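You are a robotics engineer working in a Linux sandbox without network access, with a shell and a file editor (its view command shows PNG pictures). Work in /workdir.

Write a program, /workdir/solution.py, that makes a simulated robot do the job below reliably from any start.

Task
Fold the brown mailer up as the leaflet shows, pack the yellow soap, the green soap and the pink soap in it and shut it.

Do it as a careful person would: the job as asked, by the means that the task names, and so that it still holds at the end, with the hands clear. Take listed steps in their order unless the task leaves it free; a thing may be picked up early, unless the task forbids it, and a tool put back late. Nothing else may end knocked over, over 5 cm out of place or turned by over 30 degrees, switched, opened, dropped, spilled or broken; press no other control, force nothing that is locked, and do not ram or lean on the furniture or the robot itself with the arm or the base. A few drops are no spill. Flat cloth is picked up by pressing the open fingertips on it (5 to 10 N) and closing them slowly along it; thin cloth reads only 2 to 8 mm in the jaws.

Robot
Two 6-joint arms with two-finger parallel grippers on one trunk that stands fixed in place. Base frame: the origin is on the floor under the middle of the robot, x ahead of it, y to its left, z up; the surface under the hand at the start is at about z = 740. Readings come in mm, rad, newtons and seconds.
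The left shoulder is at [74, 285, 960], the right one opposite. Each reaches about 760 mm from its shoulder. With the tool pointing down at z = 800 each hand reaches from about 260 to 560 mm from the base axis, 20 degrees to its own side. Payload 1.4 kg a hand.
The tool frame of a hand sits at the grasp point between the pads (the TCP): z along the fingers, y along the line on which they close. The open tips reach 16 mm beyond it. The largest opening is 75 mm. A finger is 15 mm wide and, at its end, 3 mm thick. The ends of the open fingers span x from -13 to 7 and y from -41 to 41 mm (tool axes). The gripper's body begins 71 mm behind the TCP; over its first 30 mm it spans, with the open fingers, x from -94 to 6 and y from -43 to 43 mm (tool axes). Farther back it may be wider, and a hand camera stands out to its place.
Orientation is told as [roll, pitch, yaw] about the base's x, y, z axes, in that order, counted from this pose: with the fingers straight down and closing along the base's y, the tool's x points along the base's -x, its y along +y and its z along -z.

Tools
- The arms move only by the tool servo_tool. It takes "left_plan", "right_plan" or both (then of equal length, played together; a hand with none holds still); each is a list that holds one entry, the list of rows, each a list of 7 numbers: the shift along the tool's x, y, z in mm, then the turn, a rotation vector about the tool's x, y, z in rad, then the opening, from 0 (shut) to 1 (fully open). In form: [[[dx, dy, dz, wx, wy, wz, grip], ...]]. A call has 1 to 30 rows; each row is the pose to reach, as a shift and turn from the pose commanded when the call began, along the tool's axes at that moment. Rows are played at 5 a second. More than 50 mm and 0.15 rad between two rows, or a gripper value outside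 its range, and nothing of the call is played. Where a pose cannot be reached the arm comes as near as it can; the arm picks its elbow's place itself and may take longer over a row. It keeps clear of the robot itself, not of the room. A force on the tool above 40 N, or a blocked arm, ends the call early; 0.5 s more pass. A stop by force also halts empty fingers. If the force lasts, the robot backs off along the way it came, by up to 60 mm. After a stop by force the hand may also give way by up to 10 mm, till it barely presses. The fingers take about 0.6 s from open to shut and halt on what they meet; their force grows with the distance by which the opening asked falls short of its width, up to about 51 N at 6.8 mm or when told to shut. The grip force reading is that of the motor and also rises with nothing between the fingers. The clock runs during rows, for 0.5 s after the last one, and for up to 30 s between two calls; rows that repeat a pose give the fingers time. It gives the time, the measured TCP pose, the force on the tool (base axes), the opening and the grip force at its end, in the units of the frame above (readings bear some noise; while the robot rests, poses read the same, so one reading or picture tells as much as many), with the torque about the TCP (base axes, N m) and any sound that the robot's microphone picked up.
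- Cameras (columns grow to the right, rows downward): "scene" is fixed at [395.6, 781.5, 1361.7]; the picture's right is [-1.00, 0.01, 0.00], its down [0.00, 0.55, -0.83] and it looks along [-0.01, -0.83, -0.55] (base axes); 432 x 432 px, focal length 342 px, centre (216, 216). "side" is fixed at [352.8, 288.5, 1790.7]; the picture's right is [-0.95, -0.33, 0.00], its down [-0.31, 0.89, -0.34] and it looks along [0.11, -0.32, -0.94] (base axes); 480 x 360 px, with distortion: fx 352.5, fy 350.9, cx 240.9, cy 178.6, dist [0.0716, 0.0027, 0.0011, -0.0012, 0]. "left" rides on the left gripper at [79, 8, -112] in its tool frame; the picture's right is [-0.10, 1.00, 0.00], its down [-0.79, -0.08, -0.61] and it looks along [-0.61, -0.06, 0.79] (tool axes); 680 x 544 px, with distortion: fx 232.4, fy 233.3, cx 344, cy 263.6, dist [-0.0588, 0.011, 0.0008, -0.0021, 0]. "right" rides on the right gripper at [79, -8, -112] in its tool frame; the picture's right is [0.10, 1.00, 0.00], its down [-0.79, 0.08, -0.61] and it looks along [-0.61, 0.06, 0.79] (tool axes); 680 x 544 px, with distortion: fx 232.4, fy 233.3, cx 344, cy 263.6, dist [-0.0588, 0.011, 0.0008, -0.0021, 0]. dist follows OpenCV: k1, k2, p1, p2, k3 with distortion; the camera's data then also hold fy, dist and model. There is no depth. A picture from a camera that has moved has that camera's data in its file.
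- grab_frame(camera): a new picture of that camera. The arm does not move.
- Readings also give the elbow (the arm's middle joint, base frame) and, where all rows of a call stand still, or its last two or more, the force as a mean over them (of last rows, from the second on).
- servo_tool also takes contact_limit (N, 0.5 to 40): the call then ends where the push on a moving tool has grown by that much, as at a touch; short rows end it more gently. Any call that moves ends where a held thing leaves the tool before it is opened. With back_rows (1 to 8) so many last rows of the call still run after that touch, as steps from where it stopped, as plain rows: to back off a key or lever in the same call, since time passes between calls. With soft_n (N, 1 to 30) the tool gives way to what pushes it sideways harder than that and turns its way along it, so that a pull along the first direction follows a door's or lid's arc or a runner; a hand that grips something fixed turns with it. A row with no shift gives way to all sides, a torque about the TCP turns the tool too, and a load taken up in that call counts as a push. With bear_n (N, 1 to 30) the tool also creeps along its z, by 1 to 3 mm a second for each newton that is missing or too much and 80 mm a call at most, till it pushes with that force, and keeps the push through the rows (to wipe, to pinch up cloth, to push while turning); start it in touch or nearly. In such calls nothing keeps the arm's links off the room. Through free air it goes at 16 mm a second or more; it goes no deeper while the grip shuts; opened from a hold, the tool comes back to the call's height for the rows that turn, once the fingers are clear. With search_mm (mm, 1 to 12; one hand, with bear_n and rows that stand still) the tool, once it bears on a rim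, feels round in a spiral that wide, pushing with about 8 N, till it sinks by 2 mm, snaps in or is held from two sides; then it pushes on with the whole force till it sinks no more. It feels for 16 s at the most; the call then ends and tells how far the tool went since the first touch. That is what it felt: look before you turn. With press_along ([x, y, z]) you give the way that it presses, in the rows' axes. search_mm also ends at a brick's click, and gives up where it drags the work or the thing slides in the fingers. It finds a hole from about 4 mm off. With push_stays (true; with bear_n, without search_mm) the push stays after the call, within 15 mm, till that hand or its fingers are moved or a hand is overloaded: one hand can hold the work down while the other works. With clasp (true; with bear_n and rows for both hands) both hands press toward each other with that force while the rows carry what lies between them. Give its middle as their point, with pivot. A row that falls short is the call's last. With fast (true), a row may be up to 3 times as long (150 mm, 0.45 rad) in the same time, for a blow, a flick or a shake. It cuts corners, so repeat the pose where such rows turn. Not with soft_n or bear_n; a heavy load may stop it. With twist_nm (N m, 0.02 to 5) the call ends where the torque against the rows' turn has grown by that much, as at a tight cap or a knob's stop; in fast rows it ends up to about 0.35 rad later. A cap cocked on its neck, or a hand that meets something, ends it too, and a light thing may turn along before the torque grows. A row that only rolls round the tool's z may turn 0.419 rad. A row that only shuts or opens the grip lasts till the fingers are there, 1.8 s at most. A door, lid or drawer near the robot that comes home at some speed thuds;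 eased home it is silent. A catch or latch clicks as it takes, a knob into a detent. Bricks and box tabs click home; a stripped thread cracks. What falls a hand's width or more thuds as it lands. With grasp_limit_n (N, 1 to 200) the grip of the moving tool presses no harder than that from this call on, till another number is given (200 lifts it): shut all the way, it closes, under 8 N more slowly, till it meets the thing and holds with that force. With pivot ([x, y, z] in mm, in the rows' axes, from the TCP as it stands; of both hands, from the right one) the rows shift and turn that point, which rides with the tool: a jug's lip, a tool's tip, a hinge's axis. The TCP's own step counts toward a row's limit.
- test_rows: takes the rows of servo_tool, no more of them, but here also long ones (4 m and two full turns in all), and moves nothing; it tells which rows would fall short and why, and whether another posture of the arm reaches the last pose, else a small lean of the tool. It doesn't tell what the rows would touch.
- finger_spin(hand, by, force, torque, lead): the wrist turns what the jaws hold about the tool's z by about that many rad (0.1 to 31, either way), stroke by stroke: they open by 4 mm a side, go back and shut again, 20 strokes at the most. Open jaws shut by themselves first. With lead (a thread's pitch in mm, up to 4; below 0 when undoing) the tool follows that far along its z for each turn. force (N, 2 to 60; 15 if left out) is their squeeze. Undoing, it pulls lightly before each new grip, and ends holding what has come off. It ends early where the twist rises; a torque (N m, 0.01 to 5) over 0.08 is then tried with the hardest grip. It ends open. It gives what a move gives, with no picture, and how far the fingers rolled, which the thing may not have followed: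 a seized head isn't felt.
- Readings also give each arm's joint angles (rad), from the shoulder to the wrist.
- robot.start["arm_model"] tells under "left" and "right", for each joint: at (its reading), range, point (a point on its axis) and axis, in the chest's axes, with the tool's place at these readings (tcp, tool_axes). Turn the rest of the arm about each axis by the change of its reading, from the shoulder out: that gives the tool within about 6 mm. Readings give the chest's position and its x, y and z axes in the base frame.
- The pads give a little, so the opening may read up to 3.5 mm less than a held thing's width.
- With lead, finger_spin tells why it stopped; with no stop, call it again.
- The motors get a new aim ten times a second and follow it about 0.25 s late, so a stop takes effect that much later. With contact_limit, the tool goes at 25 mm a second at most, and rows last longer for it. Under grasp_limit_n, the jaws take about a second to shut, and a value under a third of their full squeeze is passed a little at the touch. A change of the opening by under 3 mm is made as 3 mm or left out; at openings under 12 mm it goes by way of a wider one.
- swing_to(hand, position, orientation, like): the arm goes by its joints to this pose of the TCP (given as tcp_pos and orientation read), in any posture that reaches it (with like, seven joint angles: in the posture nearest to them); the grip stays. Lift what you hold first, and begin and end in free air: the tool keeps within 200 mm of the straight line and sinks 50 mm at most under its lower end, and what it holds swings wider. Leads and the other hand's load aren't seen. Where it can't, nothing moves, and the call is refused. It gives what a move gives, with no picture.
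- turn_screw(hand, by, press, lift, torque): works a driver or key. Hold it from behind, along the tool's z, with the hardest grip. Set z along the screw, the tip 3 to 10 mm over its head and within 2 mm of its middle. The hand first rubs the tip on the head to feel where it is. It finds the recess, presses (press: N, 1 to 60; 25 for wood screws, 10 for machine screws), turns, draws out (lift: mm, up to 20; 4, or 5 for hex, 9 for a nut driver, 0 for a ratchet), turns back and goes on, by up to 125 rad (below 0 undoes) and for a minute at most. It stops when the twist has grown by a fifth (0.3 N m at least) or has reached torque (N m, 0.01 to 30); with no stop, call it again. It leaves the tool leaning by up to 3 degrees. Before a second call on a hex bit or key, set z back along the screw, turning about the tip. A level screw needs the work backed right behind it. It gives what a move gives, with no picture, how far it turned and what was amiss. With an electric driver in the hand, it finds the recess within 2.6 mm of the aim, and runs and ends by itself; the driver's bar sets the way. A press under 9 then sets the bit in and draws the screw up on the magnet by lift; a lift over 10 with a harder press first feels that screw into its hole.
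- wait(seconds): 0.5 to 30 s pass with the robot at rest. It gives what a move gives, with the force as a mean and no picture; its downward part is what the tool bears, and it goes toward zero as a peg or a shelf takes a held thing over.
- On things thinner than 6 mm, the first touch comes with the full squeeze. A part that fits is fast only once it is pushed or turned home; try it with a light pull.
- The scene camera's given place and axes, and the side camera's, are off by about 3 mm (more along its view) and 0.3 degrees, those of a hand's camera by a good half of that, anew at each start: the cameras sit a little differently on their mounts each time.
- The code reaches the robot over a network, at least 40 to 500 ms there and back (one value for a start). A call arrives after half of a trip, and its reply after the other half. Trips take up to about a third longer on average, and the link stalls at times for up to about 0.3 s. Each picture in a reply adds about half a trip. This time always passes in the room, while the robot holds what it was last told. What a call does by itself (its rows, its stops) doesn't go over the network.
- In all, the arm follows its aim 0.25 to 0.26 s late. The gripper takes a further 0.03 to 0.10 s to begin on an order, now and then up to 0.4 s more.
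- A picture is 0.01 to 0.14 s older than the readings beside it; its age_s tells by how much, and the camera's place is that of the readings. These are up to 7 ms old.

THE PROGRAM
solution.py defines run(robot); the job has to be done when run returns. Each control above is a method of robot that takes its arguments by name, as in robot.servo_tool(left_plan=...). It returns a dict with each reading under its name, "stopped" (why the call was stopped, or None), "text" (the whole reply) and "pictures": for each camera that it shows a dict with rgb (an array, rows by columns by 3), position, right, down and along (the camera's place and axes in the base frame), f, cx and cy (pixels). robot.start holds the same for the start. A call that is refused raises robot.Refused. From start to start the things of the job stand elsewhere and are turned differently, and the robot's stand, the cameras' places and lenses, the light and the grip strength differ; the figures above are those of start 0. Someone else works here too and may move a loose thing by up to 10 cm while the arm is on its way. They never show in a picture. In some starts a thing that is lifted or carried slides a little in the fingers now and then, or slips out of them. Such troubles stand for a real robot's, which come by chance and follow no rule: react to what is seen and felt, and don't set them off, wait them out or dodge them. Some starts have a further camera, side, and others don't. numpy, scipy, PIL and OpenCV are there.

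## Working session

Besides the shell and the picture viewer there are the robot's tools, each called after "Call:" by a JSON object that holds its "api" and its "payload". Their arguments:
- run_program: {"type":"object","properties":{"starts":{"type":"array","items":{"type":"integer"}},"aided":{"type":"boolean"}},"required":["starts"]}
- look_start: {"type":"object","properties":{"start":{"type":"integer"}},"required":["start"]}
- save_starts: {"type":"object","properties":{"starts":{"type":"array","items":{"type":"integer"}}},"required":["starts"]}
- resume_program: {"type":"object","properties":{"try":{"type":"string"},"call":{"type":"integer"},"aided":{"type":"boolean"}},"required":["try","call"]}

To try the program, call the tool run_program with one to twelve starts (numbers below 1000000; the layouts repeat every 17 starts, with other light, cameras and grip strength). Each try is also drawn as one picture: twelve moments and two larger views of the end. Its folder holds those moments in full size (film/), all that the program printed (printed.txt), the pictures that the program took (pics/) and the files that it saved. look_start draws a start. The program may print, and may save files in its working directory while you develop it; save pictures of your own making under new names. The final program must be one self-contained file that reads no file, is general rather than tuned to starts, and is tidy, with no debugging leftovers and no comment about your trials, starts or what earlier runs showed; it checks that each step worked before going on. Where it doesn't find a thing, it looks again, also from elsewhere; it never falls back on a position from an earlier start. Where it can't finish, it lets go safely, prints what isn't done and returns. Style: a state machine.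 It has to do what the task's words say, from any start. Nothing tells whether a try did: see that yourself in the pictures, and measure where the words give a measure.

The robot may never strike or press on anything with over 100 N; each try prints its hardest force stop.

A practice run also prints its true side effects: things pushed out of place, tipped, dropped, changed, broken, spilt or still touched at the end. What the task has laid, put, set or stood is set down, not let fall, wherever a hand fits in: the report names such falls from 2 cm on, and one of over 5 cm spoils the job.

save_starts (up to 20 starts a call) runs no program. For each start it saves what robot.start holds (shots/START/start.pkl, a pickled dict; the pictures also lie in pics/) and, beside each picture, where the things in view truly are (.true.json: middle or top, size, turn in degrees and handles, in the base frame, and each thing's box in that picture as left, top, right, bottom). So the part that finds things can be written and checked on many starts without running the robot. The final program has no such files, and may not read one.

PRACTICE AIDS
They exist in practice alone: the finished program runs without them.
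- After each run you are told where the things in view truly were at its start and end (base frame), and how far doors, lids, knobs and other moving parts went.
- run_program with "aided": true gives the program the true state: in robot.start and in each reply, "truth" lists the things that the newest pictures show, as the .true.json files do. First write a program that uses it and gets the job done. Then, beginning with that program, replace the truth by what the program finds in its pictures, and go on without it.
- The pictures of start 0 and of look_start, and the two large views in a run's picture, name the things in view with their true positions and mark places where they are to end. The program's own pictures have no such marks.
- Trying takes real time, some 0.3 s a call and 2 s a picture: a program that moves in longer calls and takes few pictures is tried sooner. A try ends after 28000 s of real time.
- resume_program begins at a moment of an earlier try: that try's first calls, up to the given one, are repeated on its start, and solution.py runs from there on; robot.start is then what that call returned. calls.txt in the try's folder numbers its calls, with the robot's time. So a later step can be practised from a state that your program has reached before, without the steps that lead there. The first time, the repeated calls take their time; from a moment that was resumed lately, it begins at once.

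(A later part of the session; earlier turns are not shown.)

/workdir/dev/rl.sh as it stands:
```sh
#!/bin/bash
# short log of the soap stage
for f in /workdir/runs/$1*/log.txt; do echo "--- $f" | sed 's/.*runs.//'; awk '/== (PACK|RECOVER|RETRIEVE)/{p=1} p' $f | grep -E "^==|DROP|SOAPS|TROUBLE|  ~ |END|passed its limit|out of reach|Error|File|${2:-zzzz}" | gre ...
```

Call:
{"api": "run_program", "payload": {"starts": [1059,1060,1061,1062,1063,1064], "aided": true}}

```text
start 1059: the program ran to its end; ended at 1092 s after 634 calls; force stops 0; side effects: mint soap was dropped, not set down; green soap was let fall 6 cm into its place; picture: runs/132_start1059/film.png
truly, at the start (base frame, mm): brown mailer middle [263.0, -22.0, 741.0], turned -121.0 degrees; yellow soap middle [278.0, 307.0, 748.0], turned -88.0 degrees; brown mailer inside top [267.0, -24.0, 743.0], turned -121.0 degrees; green soap middle [280.0, -385.0, 748.0], turned -86.0 degrees; pink soap middle [427.0, -366.0, 748.0], turned -97.0 degrees; brown mailer right lid wing middle [348.0, -200.0, 741.0], turned to 0.0 degrees (shut 90.0, open 0.0); brown mailer left front ear middle [254.0, 121.0, 741.0], turned to -0.0 degrees (shut 90.0, open 0.0); brown mailer left outer wall middle [330.0, 90.0, 741.0], turned to -0.0 degrees (shut 90.0, open 0.0); brown mailer front wall middle [192.0, 21.0, 741.0], turned to 0.0 degrees (shut 90.0, open 0.0); brown mailer right back ear middle [273.0, -164.0, 741.0], turned to 0.0 degrees (shut 90.0, open 0.0); brown mailer left wall top middle [348.0, 120.0, 741.0], turned to -0.0 degrees (shut 90.0, open 0.0); brown mailer tuck flap middle [471.0, -146.0, 741.0], turned to -0.0 degrees (shut 90.0, open 0.0); brown mailer left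 back ear middle [394.0, 38.0, 741.0], turned to 0.0 degrees (shut 90.0, open 0.0); brown mailer left inner wall middle [365.0, 149.0, 741.0], turned to -0.0 degrees (shut 90.0, open 0.0); brown mailer back wall middle [335.0, -64.0, 741.0], turned to -0.0 degrees (shut 90.0, open 0.0); brown mailer lid middle [405.0, -106.0, 741.0], turned to -0.0 degrees (shut 90.0, open 0.0)
truly, at the end (base frame, mm): brown mailer middle [376.0, -25.0, 741.0], turned -89.0 degrees; yellow soap middle [393.0, 30.0, 751.0], turned -89.0 degrees; brown mailer inside top [380.0, -25.0, 743.0], turned -89.0 degrees; green soap middle [379.0, -80.0, 751.0], turned -88.0 degrees; pink soap middle [392.0, -69.0, 781.0], turned 65.0 degrees; brown mailer left wall top middle [375.0, 70.0, 805.0], turned to 80.0 degrees (shut 90.0, open 0.0); brown mailer right wall top middle [377.0, -120.0, 805.0], turned to 80.0 degrees (shut 90.0, open 0.0); brown mailer left lid wing middle [376.0, 62.0, 781.0], turned to 89.0 degrees (shut 90.0, open 0.0); brown mailer left outer wall middle [375.0, 73.0, 773.0], turned to 89.6 degrees (shut 90.0, open 0.0); brown mailer left inner wall middle [375.0, 66.0, 775.0], turned to 99.2 degrees (shut 90.0, open 0.0); brown mailer right lid wing middle [378.0, -112.0, 781.0], turned to 89.0 degrees (shut 90.0, open 0.0); brown mailer right outer wall middle [377.0, -124.0, 773.0], turned to 89.6 degrees (shut 90.0, open 0.0); brown mailer right inner wall middle [377.0, -117.0, 775.0], turned to 99.3 degrees (shut 90.0, open 0.0); brown mailer lid middle [376.0, -25.0, 804.0], turned to 89.8 degrees (shut 90.0, open 0.0); brown mailer tuck flap middle [327.0, -26.0, 775.0], turned to 89.8 degrees (shut 90.0, open 0.0); brown mailer front wall middle [324.0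, -26.0, 773.0], turned to 89.3 degrees (shut 90.0, open 0.0)
truly, parts that move: brown mailer right lid wing turns from 90 (shut) to 0 (open) degrees: 0 at the start, 0 to 119.8 on the way, 89 at the end; brown mailer left front ear turns from 90 (shut) to 0 (open) degrees: -0 at the start, -27.3 to 159.4 on the way, 89.5 at the end; brown mailer left outer wall turns from 90 (shut) to 0 (open) degrees: -0 at the start, -0 to 90.6 on the way, 89.6 at the end; brown mailer front wall turns from 90 (shut) to 0 (open) degrees: 0 at the start, 0 to 146.3 on the way, 89.3 at the end; brown mailer right back ear turns from 90 (shut) to 0 (open) degrees: 0 at the start, 0 to 157.4 on the way, 89.5 at the end; brown mailer left wall top turns from 90 (shut) to 0 (open) degrees: -0 at the start, -0.1 to 81.1 on the way, 80 at the end; brown mailer tuck flap turns from 90 (shut) to 0 (open) degrees: -0 at the start, -0 to 129 on the way, 89.8 at the end; brown mailer left back ear turns from 90 (shut) to 0 (open) degrees: 0 at the start, 0 to 157.8 on the way, 89.5 at the end
Trouble in MOVE_SOAP: the green soap is not in the fingers
Trouble in MOVE_SOAP: stopped in row 6 (right hand): the held thing left the tool; the commanded pose is now the measured one
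Trouble in PACK: DROPPED
Trouble in PACK: DROPPED
Trouble in PACK: DROPPED
The mailer is folded, packed and shut.

start 1060: the program ran to its end; ended at 999 s after 582 calls; force stops 0; side effects: mint soap was dropped, not set down; green soap was let fall 8 cm into its place; picture: runs/132_start1060/film.png
truly, at the start (base frame, mm): brown mailer middle [323.0, 9.0, 741.0], turned -113.0 degrees; yellow soap middle [280.0, 376.0, 748.0], turned -111.0 degrees; brown mailer inside top [326.0, 8.0, 743.0], turned -113.0 degrees; green soap middle [330.0, -333.0, 748.0], turned -97.0 degrees; pink soap middle [418.0, -302.0, 748.0], turned -96.0 degrees; brown mailer left outer wall middle [373.0, 129.0, 741.0], turned to -0.0 degrees (shut 90.0, open 0.0); brown mailer left front ear middle [293.0, 149.0, 741.0], turned to -0.0 degrees (shut 90.0, open 0.0); brown mailer front wall middle [246.0, 41.0, 741.0], turned to 0.0 degrees (shut 90.0, open 0.0); brown mailer right lid wing middle [432.0, -155.0, 741.0], turned to 0.0 degrees (shut 90.0, open 0.0); brown mailer left wall top middle [386.0, 162.0, 741.0], turned to -0.0 degrees (shut 90.0, open 0.0); brown mailer right back ear middle [353.0, -131.0, 741.0], turned to 0.0 degrees (shut 90.0, open 0.0); brown mailer left back ear middle [443.0, 87.0, 741.0], turned to 0.0 degrees (shut 90.0, open 0.0); brown mailer back wall middle [400.0, -23.0, 741.0], turned to -0.0 degrees (shut 90.0, open 0.0); brown mailer left inner wall middle [399.0, 193.0, 741.0], turned to -0.0 degrees (shut 90.0, open 0.0); brown mailer right inner wall middle [247.0, -174.0, 741.0], turned to -0.0 degrees (shut 90.0, open 0.0); brown mailer right wall top middle [260.0, -143.0, 741.0], turned to -0.0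 degrees (shut 90.0, open 0.0)
truly, at the end (base frame, mm): brown mailer middle [391.0, 5.0, 741.0], turned -88.0 degrees; yellow soap middle [407.0, 59.0, 751.0], turned 92.0 degrees; brown mailer inside top [395.0, 5.0, 743.0], turned -88.0 degrees; green soap middle [411.0, -50.0, 751.0], turned -88.0 degrees; pink soap middle [409.0, 3.0, 751.0], turned -88.0 degrees; brown mailer left wall top middle [388.0, 100.0, 805.0], turned to 80.0 degrees (shut 90.0, open 0.0); brown mailer right wall top middle [394.0, -90.0, 805.0], turned to 78.7 degrees (shut 90.0, open 0.0); brown mailer left lid wing middle [390.0, 92.0, 779.0], turned to 89.1 degrees (shut 90.0, open 0.0); brown mailer left outer wall middle [388.0, 103.0, 773.0], turned to 89.6 degrees (shut 90.0, open 0.0); brown mailer left inner wall middle [388.0, 96.0, 775.0], turned to 99.3 degrees (shut 90.0, open 0.0); brown mailer right lid wing middle [396.0, -83.0, 779.0], turned to 89.1 degrees (shut 90.0, open 0.0); brown mailer right outer wall middle [394.0, -94.0, 773.0], turned to 89.7 degrees (shut 90.0, open 0.0); brown mailer right inner wall middle [394.0, -87.0, 775.0], turned to 100.5 degrees (shut 90.0, open 0.0); brown mailer lid middle [392.0, 5.0, 802.0], turned to 91.5 degrees (shut 90.0, open 0.0); brown mailer front wall middle [339.0, 3.0, 773.0], turned to 89.2 degrees (shut 90.0, open 0.0); brown mailer tuck flap middle [342.0, 3.0, 772.0], turned to 88.1 degrees (shut 90.0, open 0.0)
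truly, parts that move: brown mailer left outer wall turns from 90 (shut) to 0 (open) degrees: -0 at the start, -0 to 90.4 on the way, 89.6 at the end; brown mailer left front ear turns from 90 (shut) to 0 (open) degrees: -0 at the start, -25.6 to 159.2 on the way, 89.5 at the end; brown mailer front wall turns from 90 (shut) to 0 (open) degrees: 0 at the start, 0 to 145.7 on the way, 89.2 at the end; brown mailer right lid wing turns from 90 (shut) to 0 (open) degrees: 0 at the start, -1.4 to 119.8 on the way, 89.1 at the end; brown mailer left wall top turns from 90 (shut) to 0 (open) degrees: -0 at the start, -0 to 80.1 on the way, 80 at the end; brown mailer right back ear turns from 90 (shut) to 0 (open) degrees: 0 at the start, 0 to 158.3 on the way, 89.5 at the end; brown mailer left back ear turns from 90 (shut) to 0 (open) degrees: 0 at the start, 0 to 156.5 on the way, 89.5 at the end; brown mailer back wall turns from 90 (shut) to 0 (open) degrees: -0 at the start, -0 to 92.7 on the way, 91.2 at the end
Trouble in PACK: DROPPED
Trouble in PACK: DROPPED
Trouble in PACK: DROPPED
The mailer is folded, packed and shut.

start 1061: the program ran to its end; ended at 986 s after 557 calls; force stops 0; side effects: honey soap was dropped, not set down; mint soap was dropped, not set down; yellow soap was let fall 8 cm into its place; green soap was let fall 6 cm into its place; picture: runs/132_start1061/film.png
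truly, at the start (base frame, mm): brown mailer middle [463.0, 63.0, 741.0], turned -137.0 degrees; yellow soap middle [442.0, 397.0, 748.0], turned -126.0 degrees; brown mailer inside top [466.0, 60.0, 743.0], turned -137.0 degrees; green soap middle [432.0, -247.0, 748.0], turned -78.0 degrees; pink soap middle [572.0, -284.0, 748.0], turned -69.0 degrees; brown mailer right inner wall middle [318.0, -73.0, 741.0], turned to -0.0 degrees (shut 90.0, open 0.0); brown mailer right wall top middle [343.0, -50.0, 741.0], turned to -0.0 degrees (shut 90.0, open 0.0); brown mailer right outer wall middle [368.0, -26.0, 741.0], turned to -0.0 degrees (shut 90.0, open 0.0); brown mailer right back ear middle [433.0, -77.0, 741.0], turned to 0.0 degrees (shut 90.0, open 0.0); brown mailer right front ear middle [322.0, 42.0, 741.0], turned to -0.0 degrees (shut 90.0, open 0.0); brown mailer front wall middle [407.0, 123.0, 741.0], turned to 0.0 degrees (shut 90.0, open 0.0); brown mailer right lid wing middle [496.0, -132.0, 741.0], turned to 0.0 degrees (shut 90.0, open 0.0); brown mailer left front ear middle [493.0, 203.0, 741.0], turned to -0.0 degrees (shut 90.0, open 0.0); brown mailer back wall middle [520.0, 2.0, 741.0], turned to -0.0 degrees (shut 90.0, open 0.0); brown mailer lid middle [576.0, -57.0, 741.0], turned to -0.0 degrees (shut 90.0, open 0.0); brown mailer left outer wall middle [558.0, 152.0, 741.0], turned to -0.0 degrees (shut 90.0, open 0.0)
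truly, at the end (base frame, mm): brown mailer middle [366.0, 15.0, 741.0], turned -90.0 degrees; brown mailer inside top [370.0, 15.0, 743.0], turned -90.0 degrees; green soap middle [382.0, -40.0, 751.0], turned 89.0 degrees; brown mailer left wall top middle [366.0, 111.0, 805.0], turned to 80.5 degrees (shut 90.0, open 0.0); brown mailer right wall top middle [365.0, -80.0, 805.0], turned to 80.4 degrees (shut 90.0, open 0.0); brown mailer left lid wing middle [368.0, 103.0, 779.0], turned to 89.1 degrees (shut 90.0, open 0.0); brown mailer left outer wall middle [366.0, 114.0, 773.0], turned to 89.6 degrees (shut 90.0, open 0.0); brown mailer left front ear middle [337.0, 111.0, 772.0], turned to 89.5 degrees (shut 90.0, open 0.0); brown mailer right lid wing middle [367.0, -72.0, 779.0], turned to 89.1 degrees (shut 90.0, open 0.0); brown mailer right outer wall middle [365.0, -83.0, 773.0], turned to 89.6 degrees (shut 90.0, open 0.0); brown mailer left inner wall middle [366.0, 107.0, 775.0], turned to 98.8 degrees (shut 90.0, open 0.0); brown mailer right front ear middle [336.0, -79.0, 772.0], turned to 89.5 degrees (shut 90.0, open 0.0); brown mailer right inner wall middle [365.0, -76.0, 775.0], turned to 98.9 degrees (shut 90.0, open 0.0); brown mailer left back ear middle [394.0, 110.0, 771.0], turned to 89.5 degrees (shut 90.0, open 0.0); brown mailer right back ear middle [393.0, -80.0, 771.0], turned to 89.5 degrees (shut 90.0, open 0.0); brown mailer lid middle [366.0, 15.0, 802.0], turned to 91.5 degrees (shut 90.0, open 0.0)
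truly, parts that move: brown mailer right inner wall turns from 90 (shut) to 0 (open) degrees: -0 at the start, -0 to 110.7 on the way, 98.9 at the end; brown mailer right wall top turns from 90 (shut) to 0 (open) degrees: -0 at the start, -0 to 81.6 on the way, 80.4 at the end; brown mailer right outer wall turns from 90 (shut) to 0 (open) degrees: -0 at the start, -0 to 90.5 on the way, 89.6 at the end; brown mailer right back ear turns from 90 (shut) to 0 (open) degrees: 0 at the start, 0 to 157.5 on the way, 89.5 at the end; brown mailer right front ear turns from 90 (shut) to 0 (open) degrees: -0 at the start, -30.5 to 159.5 on the way, 89.5 at the end; brown mailer front wall turns from 90 (shut) to 0 (open) degrees: 0 at the start, 0 to 147.7 on the way, 89.2 at the end; brown mailer right lid wing turns from 90 (shut) to 0 (open) degrees: 0 at the start, 0 to 119.6 on the way, 89.1 at the end; brown mailer left front ear turns from 90 (shut) to 0 (open) degrees: -0 at the start, -30.5 to 161.3 on the way, 89.5 at the end
Trouble in PACK: DROPPED
Trouble in PACK: DROPPED
Trouble in PACK: DROPPED
The mailer is folded, packed and shut.

start 1062: the program ran to its end; ended at 945 s after 525 calls; force stops 0; side effects: mint soap was dropped, not set down; green soap was let fall 9 cm into its place; picture: runs/132_start1062/film.png
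truly, at the start (base frame, mm): brown mailer middle [333.0, 6.0, 741.0], turned -102.0 degrees; yellow soap middle [281.0, 279.0, 748.0], turned -118.0 degrees; brown mailer inside top [337.0, 5.0, 743.0], turned -102.0 degrees; green soap middle [352.0, -381.0, 748.0], turned -89.0 degrees; pink soap middle [444.0, -380.0, 748.0], turned -90.0 degrees; brown mailer front wall middle [253.0, 23.0, 741.0], turned to 0.0 degrees (shut 90.0, open 0.0); brown mailer left front ear middle [278.0, 138.0, 741.0], turned to -0.0 degrees (shut 90.0, open 0.0); brown mailer left outer wall middle [361.0, 133.0, 741.0], turned to -0.0 degrees (shut 90.0, open 0.0); brown mailer right front ear middle [229.0, -92.0, 741.0], turned to -0.0 degrees (shut 90.0, open 0.0); brown mailer back wall middle [415.0, -12.0, 741.0], turned to -0.0 degrees (shut 90.0, open 0.0); brown mailer right outer wall middle [306.0, -121.0, 741.0], turned to -0.0 degrees (shut 90.0, open 0.0); brown mailer left wall top middle [368.0, 167.0, 741.0], turned to -0.0 degrees (shut 90.0, open 0.0); brown mailer left back ear middle [438.0, 103.0, 741.0], turned to 0.0 degrees (shut 90.0, open 0.0); brown mailer right wall top middle [299.0, -155.0, 741.0], turned to -0.0 degrees (shut 90.0, open 0.0); brown mailer left inner wall middle [375.0, 200.0, 741.0], turned to -0.0 degrees (shut 90.0, open 0.0); brown mailer right back ear middle [388.0, -126.0, 741.0], turned to 0.0 degrees (shut 90.0, open 0.0)
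truly, at the end (base frame, mm): brown mailer middle [375.0, -25.0, 741.0], turned -87.0 degrees; green soap middle [395.0, -81.0, 751.0], turned -86.0 degrees; pink soap middle [393.0, -26.0, 751.0], turned -87.0 degrees; brown mailer left wall top middle [371.0, 70.0, 805.0], turned to 81.0 degrees (shut 90.0, open 0.0); brown mailer right wall top middle [380.0, -120.0, 805.0], turned to 81.0 degrees (shut 90.0, open 0.0); brown mailer left lid wing middle [373.0, 62.0, 779.0], turned to 89.1 degrees (shut 90.0, open 0.0); brown mailer left outer wall middle [371.0, 73.0, 773.0], turned to 89.6 degrees (shut 90.0, open 0.0); brown mailer left inner wall middle [371.0, 66.0, 775.0], turned to 98.3 degrees (shut 90.0, open 0.0); brown mailer right lid wing middle [381.0, -112.0, 779.0], turned to 89.1 degrees (shut 90.0, open 0.0); brown mailer right outer wall middle [380.0, -123.0, 773.0], turned to 89.6 degrees (shut 90.0, open 0.0); brown mailer right inner wall middle [379.0, -116.0, 775.0], turned to 98.2 degrees (shut 90.0, open 0.0); brown mailer lid middle [376.0, -25.0, 802.0], turned to 91.5 degrees (shut 90.0, open 0.0); brown mailer front wall middle [324.0, -27.0, 773.0], turned to 89.2 degrees (shut 90.0, open 0.0); brown mailer tuck flap middle [327.0, -27.0, 772.0], turned to 88.1 degrees (shut 90.0, open 0.0); brown mailer back wall middle [426.0, -23.0, 773.0], turned to 91.2 degrees (shut 90.0, open 0.0)
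truly, parts that move: brown mailer front wall turns from 90 (shut) to 0 (open) degrees: 0 at the start, 0 to 146.6 on the way, 89.2 at the end; brown mailer left front ear turns from 90 (shut) to 0 (open) degrees: -0 at the start, -27.9 to 160.9 on the way, 89.5 at the end; brown mailer left outer wall turns from 90 (shut) to 0 (open) degrees: -0 at the start, -0 to 90.7 on the way, 89.6 at the end; brown mailer right front ear turns from 90 (shut) to 0 (open) degrees: -0 at the start, -27.9 to 154 on the way, 89.5 at the end; brown mailer back wall turns from 90 (shut) to 0 (open) degrees: -0 at the start, -0 to 92.7 on the way, 91.2 at the end; brown mailer right outer wall turns from 90 (shut) to 0 (open) degrees: -0 at the start, -0 to 90.4 on the way, 89.6 at the end; brown mailer left wall top turns from 90 (shut) to 0 (open) degrees: -0 at the start, -0 to 82 on the way, 81 at the end; brown mailer left back ear turns from 90 (shut) to 0 (open) degrees: 0 at the start, 0 to 158.2 on the way, 89.5 at the end
Trouble in PACK: DROPPED
Trouble in PACK: DROPPED
Trouble in PACK: DROPPED
The mailer is folded, packed and shut.

start 1063: the program ran to its end; ended at 1095 s after 606 calls; force stops 0; side effects: mint soap was dropped, not set down; rose soap was dropped, not set down; green soap was let fall 8 cm into its place; pink soap was let fall 6 cm into its place; picture: runs/132_start1063/film.png
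truly, at the start (base frame, mm): brown mailer middle [350.0, 106.0, 741.0], turned -87.0 degrees; yellow soap middle [371.0, 388.0, 748.0], turned -77.0 degrees; brown mailer inside top [354.0, 106.0, 743.0], turned -87.0 degrees; green soap middle [365.0, -268.0, 748.0], turned -56.0 degrees; pink soap middle [486.0, -237.0, 748.0], turned -101.0 degrees; brown mailer right inner wall middle [361.0, -92.0, 741.0], turned to -0.0 degrees (shut 90.0, open 0.0); brown mailer left outer wall middle [343.0, 236.0, 741.0], turned to -0.0 degrees (shut 90.0, open 0.0); brown mailer right wall top middle [359.0, -59.0, 741.0], turned to -0.0 degrees (shut 90.0, open 0.0); brown mailer left back ear middle [425.0, 228.0, 741.0], turned to 0.0 degrees (shut 90.0, open 0.0); brown mailer back wall middle [433.0, 111.0, 741.0], turned to -0.0 degrees (shut 90.0, open 0.0); brown mailer right outer wall middle [357.0, -24.0, 741.0], turned to -0.0 degrees (shut 90.0, open 0.0); brown mailer left wall top middle [341.0, 271.0, 741.0], turned to -0.0 degrees (shut 90.0, open 0.0); brown mailer right front ear middle [275.0, -16.0, 741.0], turned to -0.0 degrees (shut 90.0, open 0.0); brown mailer left front ear middle [262.0, 219.0, 741.0], turned to -0.0 degrees (shut 90.0, open 0.0); brown mailer front wall middle [268.0, 101.0, 741.0], turned to 0.0 degrees (shut 90.0, open 0.0); brown mailer left inner wall middle [339.0, 305.0, 741.0], turned to -0.0 degrees (shut 90.0, open 0.0)
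truly, at the end (base frame, mm): brown mailer middle [386.0, 15.0, 741.0], turned -87.0 degrees; yellow soap middle [400.0, 82.0, 751.0], turned -91.0 degrees; brown mailer inside top [390.0, 15.0, 743.0], turned -87.0 degrees; green soap middle [406.0, -39.0, 751.0], turned -90.0 degrees; pink soap middle [403.0, 18.0, 751.0], turned -89.0 degrees; brown mailer left wall top middle [382.0, 110.0, 805.0], turned to 79.6 degrees (shut 90.0, open 0.0); brown mailer right wall top middle [391.0, -80.0, 805.0], turned to 80.5 degrees (shut 90.0, open 0.0); brown mailer left lid wing middle [380.0, 102.0, 791.0], turned to 88.8 degrees (shut 90.0, open 0.0); brown mailer right lid wing middle [388.0, -73.0, 791.0], turned to 88.8 degrees (shut 90.0, open 0.0); brown mailer left outer wall middle [382.0, 113.0, 773.0], turned to 89.6 degrees (shut 90.0, open 0.0); brown mailer left inner wall middle [382.0, 106.0, 775.0], turned to 99.7 degrees (shut 90.0, open 0.0); brown mailer left front ear middle [353.0, 108.0, 772.0], turned to 89.5 degrees (shut 90.0, open 0.0); brown mailer right front ear middle [362.0, -82.0, 772.0], turned to 89.5 degrees (shut 90.0, open 0.0); brown mailer right outer wall middle [391.0, -83.0, 773.0], turned to 89.6 degrees (shut 90.0, open 0.0); brown mailer right inner wall middle [391.0, -76.0, 775.0], turned to 98.7 degrees (shut 90.0, open 0.0); brown mailer left back ear middle [410.0, 111.0, 771.0], turned to 89.5 degrees (shut 90.0, open 0.0)
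truly, parts that move: brown mailer right inner wall turns from 90 (shut) to 0 (open) degrees: -0 at the start, -0 to 110.2 on the way, 98.7 at the end; brown mailer left outer wall turns from 90 (shut) to 0 (open) degrees: -0 at the start, -0 to 90.4 on the way, 89.6 at the end; brown mailer right wall top turns from 90 (shut) to 0 (open) degrees: -0 at the start, -0 to 81.7 on the way, 80.5 at the end; brown mailer left back ear turns from 90 (shut) to 0 (open) degrees: 0 at the start, 0 to 156.2 on the way, 89.5 at the end; brown mailer back wall turns from 90 (shut) to 0 (open) degrees: -0 at the start, -0 to 91.2 on the way, 90.5 at the end; brown mailer right outer wall turns from 90 (shut) to 0 (open) degrees: -0 at the start, -0 to 90.5 on the way, 89.6 at the end; brown mailer left wall top turns from 90 (shut) to 0 (open) degrees: -0 at the start, -0 to 79.7 on the way, 79.6 at the end; brown mailer right front ear turns from 90 (shut) to 0 (open) degrees: -0 at the start, -29.1 to 155.9 on the way, 89.5 at the end
Trouble in PACK: DROPPED
Trouble in PACK: DROPPED
Trouble in PACK: DROPPED
Trouble in RETRIEVE: stopped in row 2 (left hand): the held thing left the tool; the commanded pose is now the measured one
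Trouble in RETRIEVE: the pink soap did not go in
Trouble in RETRIEVE: the pink soap is not in the fingers
Not done: shutting the lid.

start 1064: the program ran to its end; ended at 799 s after 469 calls; force stops 0; side effects: honey soap was dropped, not set down; mint soap was dropped, not set down; yellow soap was let fall 7 cm into its place; green soap was let fall 8 cm into its place; picture: runs/132_start1064/film.png
truly, at the start (base frame, mm): brown mailer middle [354.0, 63.0, 741.0], turned -87.0 degrees; yellow soap middle [370.0, 353.0, 748.0], turned -60.0 degrees; brown mailer inside top [358.0, 64.0, 743.0], turned -87.0 degrees; green soap middle [343.0, -305.0, 748.0], turned -105.0 degrees; pink soap middle [484.0, -317.0, 748.0], turned -124.0 degrees; brown mailer right front ear middle [279.0, -58.0, 741.0], turned to -0.0 degrees (shut 90.0, open 0.0); brown mailer left front ear middle [266.0, 176.0, 741.0], turned to -0.0 degrees (shut 90.0, open 0.0); brown mailer left outer wall middle [347.0, 193.0, 741.0], turned to -0.0 degrees (shut 90.0, open 0.0); brown mailer right wall top middle [363.0, -101.0, 741.0], turned to -0.0 degrees (shut 90.0, open 0.0); brown mailer front wall middle [271.0, 59.0, 741.0], turned to 0.0 degrees (shut 90.0, open 0.0); brown mailer right outer wall middle [361.0, -66.0, 741.0], turned to -0.0 degrees (shut 90.0, open 0.0); brown mailer right inner wall middle [365.0, -135.0, 741.0], turned to -0.0 degrees (shut 90.0, open 0.0); brown mailer left wall top middle [345.0, 228.0, 741.0], turned to -0.0 degrees (shut 90.0, open 0.0); brown mailer left inner wall middle [344.0, 262.0, 741.0], turned to -0.0 degrees (shut 90.0, open 0.0); brown mailer left back ear middle [429.0, 185.0, 741.0], turned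 to 0.0 degrees (shut 90.0, open 0.0); brown mailer back wall middle [437.0, 68.0, 741.0], turned to -0.0 degrees (shut 90.0, open 0.0)
truly, at the end (base frame, mm): brown mailer middle [383.0, 12.0, 741.0], turned -88.0 degrees; yellow soap middle [399.0, 68.0, 751.0], turned -88.0 degrees; brown mailer inside top [387.0, 12.0, 743.0], turned -88.0 degrees; green soap middle [402.0, -44.0, 751.0], turned 95.0 degrees; pink soap middle [401.0, 12.0, 751.0], turned -88.0 degrees; brown mailer left wall top middle [380.0, 107.0, 805.0], turned to 80.6 degrees (shut 90.0, open 0.0); brown mailer right wall top middle [387.0, -83.0, 805.0], turned to 81.4 degrees (shut 90.0, open 0.0); brown mailer left lid wing middle [382.0, 99.0, 779.0], turned to 89.1 degrees (shut 90.0, open 0.0); brown mailer left outer wall middle [380.0, 110.0, 773.0], turned to 89.6 degrees (shut 90.0, open 0.0); brown mailer right front ear middle [358.0, -84.0, 772.0], turned to 89.5 degrees (shut 90.0, open 0.0); brown mailer left inner wall middle [380.0, 103.0, 775.0], turned to 98.7 degrees (shut 90.0, open 0.0); brown mailer right lid wing middle [388.0, -75.0, 779.0], turned to 89.1 degrees (shut 90.0, open 0.0); brown mailer right outer wall middle [387.0, -87.0, 773.0], turned to 89.6 degrees (shut 90.0, open 0.0); brown mailer left front ear middle [350.0, 106.0, 772.0], turned to 89.5 degrees (shut 90.0, open 0.0); brown mailer right inner wall middle [387.0, -79.0, 775.0], turned to 97.9 degrees (shut 90.0, open 0.0); brown mailer left back ear middle [408.0, 108.0, 771.0], turned to 89.5 degrees (shut 90.0, open 0.0)
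truly, parts that move: brown mailer right front ear turns from 90 (shut) to 0 (open) degrees: -0 at the start, -33.8 to 156.7 on the way, 89.5 at the end; brown mailer left front ear turns from 90 (shut) to 0 (open) degrees: -0 at the start, -33.8 to 160.1 on the way, 89.5 at the end; brown mailer left outer wall turns from 90 (shut) to 0 (open) degrees: -0 at the start, -0 to 90.4 on the way, 89.6 at the end; brown mailer right wall top turns from 90 (shut) to 0 (open) degrees: -0 at the start, -0.1 to 82.7 on the way, 81.4 at the end; brown mailer front wall turns from 90 (shut) to 0 (open) degrees: 0 at the start, 0 to 148.5 on the way, 89.2 at the end; brown mailer right outer wall turns from 90 (shut) to 0 (open) degrees: -0 at the start, -0 to 90.5 on the way, 89.6 at the end; brown mailer right inner wall turns from 90 (shut) to 0 (open) degrees: -0 at the start, -0 to 110.2 on the way, 97.9 at the end; brown mailer left wall top turns from 90 (shut) to 0 (open) degrees: -0 at the start, -0 to 84.6 on the way, 80.6 at the end
Trouble in PACK: DROPPED
Trouble in PACK: DROPPED
Trouble in PACK: DROPPED
The mailer is folded, packed and shut.
```

```bash
cd /workdir && dev/rl.sh 132 | grep -vE "SOAPS|== (TUCK_IN|PRESS_HOME)|TROUBLE Trouble\('DROPPED" | sed -E "s/ call [0-9]+//; s/== RETRIEVE \['(.).*/R/; s/== (PACK|MOVE_SOAP) \['(.).*/\1 \2/" | grep -v " n1 " | awk '{printf "%s%s", ($1=="PACK"||$1=="END"||$1=="MOVE_SOAP"||$0~/log.txt/)?"\n":" |", $0} END{print ""}' | cut -c1-700
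```

```text
132_start1059/log.txt
MOVE_SOAP y
MOVE_SOAP g | !! TROUBLE Trouble('stopped in row 6 (right hand): the held thing left the tool; the commanded pose is now the measured one') ['move_soap:2021', 'tak
PACK y | DROP yellow at X=164 z=85 |R | ~ y n2 [-172 -23 7] h17 true[-173 -27 7] (306, 181)
PACK y
PACK g | DROP green at X=62 z=93 |R | ~ g n2 [ 42 -16 10] h17 true[ 39 -20 10] (307, 141) |R | ~ g n2 [32 1 10] h17 true[31 -3 10] (490, 303)
PACK p | DROP pink at X=64 z=89 |R | ~ p n2 [50 -9 34] h64 true[ 55 -19 40] (392, 311) |R | ~ p n2 [46 -7 34] h64 true[ 51 -17 40] (401, 327) |R | ~ p n2 [40 -6 34] h64 true[ 46 -18 40] (410, 354) |R | ~ p n2 [39 -7 34] h64 true[ 48 -18 40] (402, 359) |R | ~ p n2 [39 -5 34] h64 true[ 45 -17 40] (400, 357) |R | ~ p n2 [36 -7 34] h64 true[ 41 -18 40] (407, 370) |== CREASE_WINGS []
END (<State.DONE: 'done'>,)
132_start1060/log.txt
PACK y | DROP yellow at X=89 z=93 |R | ~ y n2 [-171 22 7] h17 true[-165 21 7] (341, 308) |R | ~ y n2 [-210 30 7] h17 true[-203 28 7] (586, 516)
PACK y
PACK g | DROP green at X=58 z=93 |R | ~ g n2 [ 56 -13 10] h17 true[ 55 -16 10] (53, 128) |R | ~ g n2 [40 5 10] h17 true[40 2 10] (151, 250)
PACK p | DROP pink at X=162 z=85 |R | ~ p n2 [162 -3 7] h17 true[162 -6 7] (245, 160)
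PACK p |== CREASE_WINGS []
END (<State.DONE: 'done'>,)
132_start1061/log.txt
PACK y | DROP yellow at X=54 z=93 |R | ~ y n2 [-61 -11 10] h17 true[-56 -12 10] (177, 148) |R | ~ y n2 [-33 9 10] h17 true[-32 7 10] (449, 311)
PACK g | DROP green at X=65 z=93 |R | ~ g n2 [ 52 -17 10] h17 true[ 52 -17 10] (461, 407) |R | ~ g n2 [33 1 10] h17 true[35 2 10] (663, 599)
PACK p | DROP pink at X=87 z=89 |R | ~ p n2 [135 -8 7] h17 true[135 -8 7] (226, 155)
PACK p |== CREASE_WINGS []
END (<State.DONE: 'done'>,)
132_start1062/log.txt
PACK y | DROP yellow at X=141 z=93 |R | ~ y n2 [-152 -4 7] h17 true[-153 -7 7] (183, 109)
PACK y
PACK g | DROP green at X=53 z=93 |R | ~ g n2 [ 51 -13 10] h17 true[ 48 -14 10] (333, 179) |R | ~ g n2 [35 6 10] h17 true[33 4 10] (480, 299)
PACK p | DROP pink at X=174 z=64 |R | ~ p n2 [171 -19 7] h17 true[167 -20 7] (381, 246)
PACK p |== CREASE_WINGS []
END (<State.DONE: 'done'>,)
132_start1063/log.txt
PACK y | DROP yellow at X=113 z=93 |R | ~ y n2 [-144 -5 8] h17 true[-145 -7 7] (176, 118)
PACK y
PACK g | DROP green at X=63 z=93 |R | ~ g n2 [ 64 -15 10] h17 true[ 58 -18 10] (198, 124) |R | ~ g n2 [34 7 10] h17 true[31 4 10] (455, 300)
PACK p | DROP pink at X=0 z=88 |R | ~ p n2 [ -6 -13 10] h17 true[ -9 -15 10] (362, 193) |R | ~ p n2 [-4 0 10] h17 true[-8 -2 10] (523, 336) | !! TROUBLE Trouble('stopped in row 2 (left hand): the held thing left the tool; the commanded pose is now the measured one') ['retrieve:1921', 'resea |R | ~ p n2 [-9 4 10] h17 true[-12 1 10] (523, 327) | !! TROUBLE Trouble('the pink soap did not go in') ['retrieve:1921', 'reseat:1954'] |R | ~ p n2 [-16 5 10] h17 true[-16 1 10] (509, 313) | !! TROUBLE Trouble('the pink soap is not in the fingers') ['retrieve:1921', 'reseat:1952'] |R | ~ p n2 [-13 8 10] h17 true[-16 5 10] (544, 365) |== CREASE_WINGS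 []
END (<State.PRESS_HOME: 'press_home'>,)
132_start1064/log.txt
PACK y | DROP yellow at X=55 z=93 |R | ~ y n2 [-54 -10 10] h17 true[-49 -13 10] (207, 188) |R | ~ y n2 [-36 7 10] h17 true[-35 3 10] (359, 311)
PACK g | DROP green at X=72 z=93 |R | ~ g n2 [32 -7 10] h17 true[32 -7 10] (636, 572)
PACK p | DROP pink at X=189 z=36 |R | ~ p n2 [189 -27 7] h17 true[191 -27 7] (490, 293)
PACK p |== CREASE_WINGS []
END (<State.DONE: 'done'>,)
```

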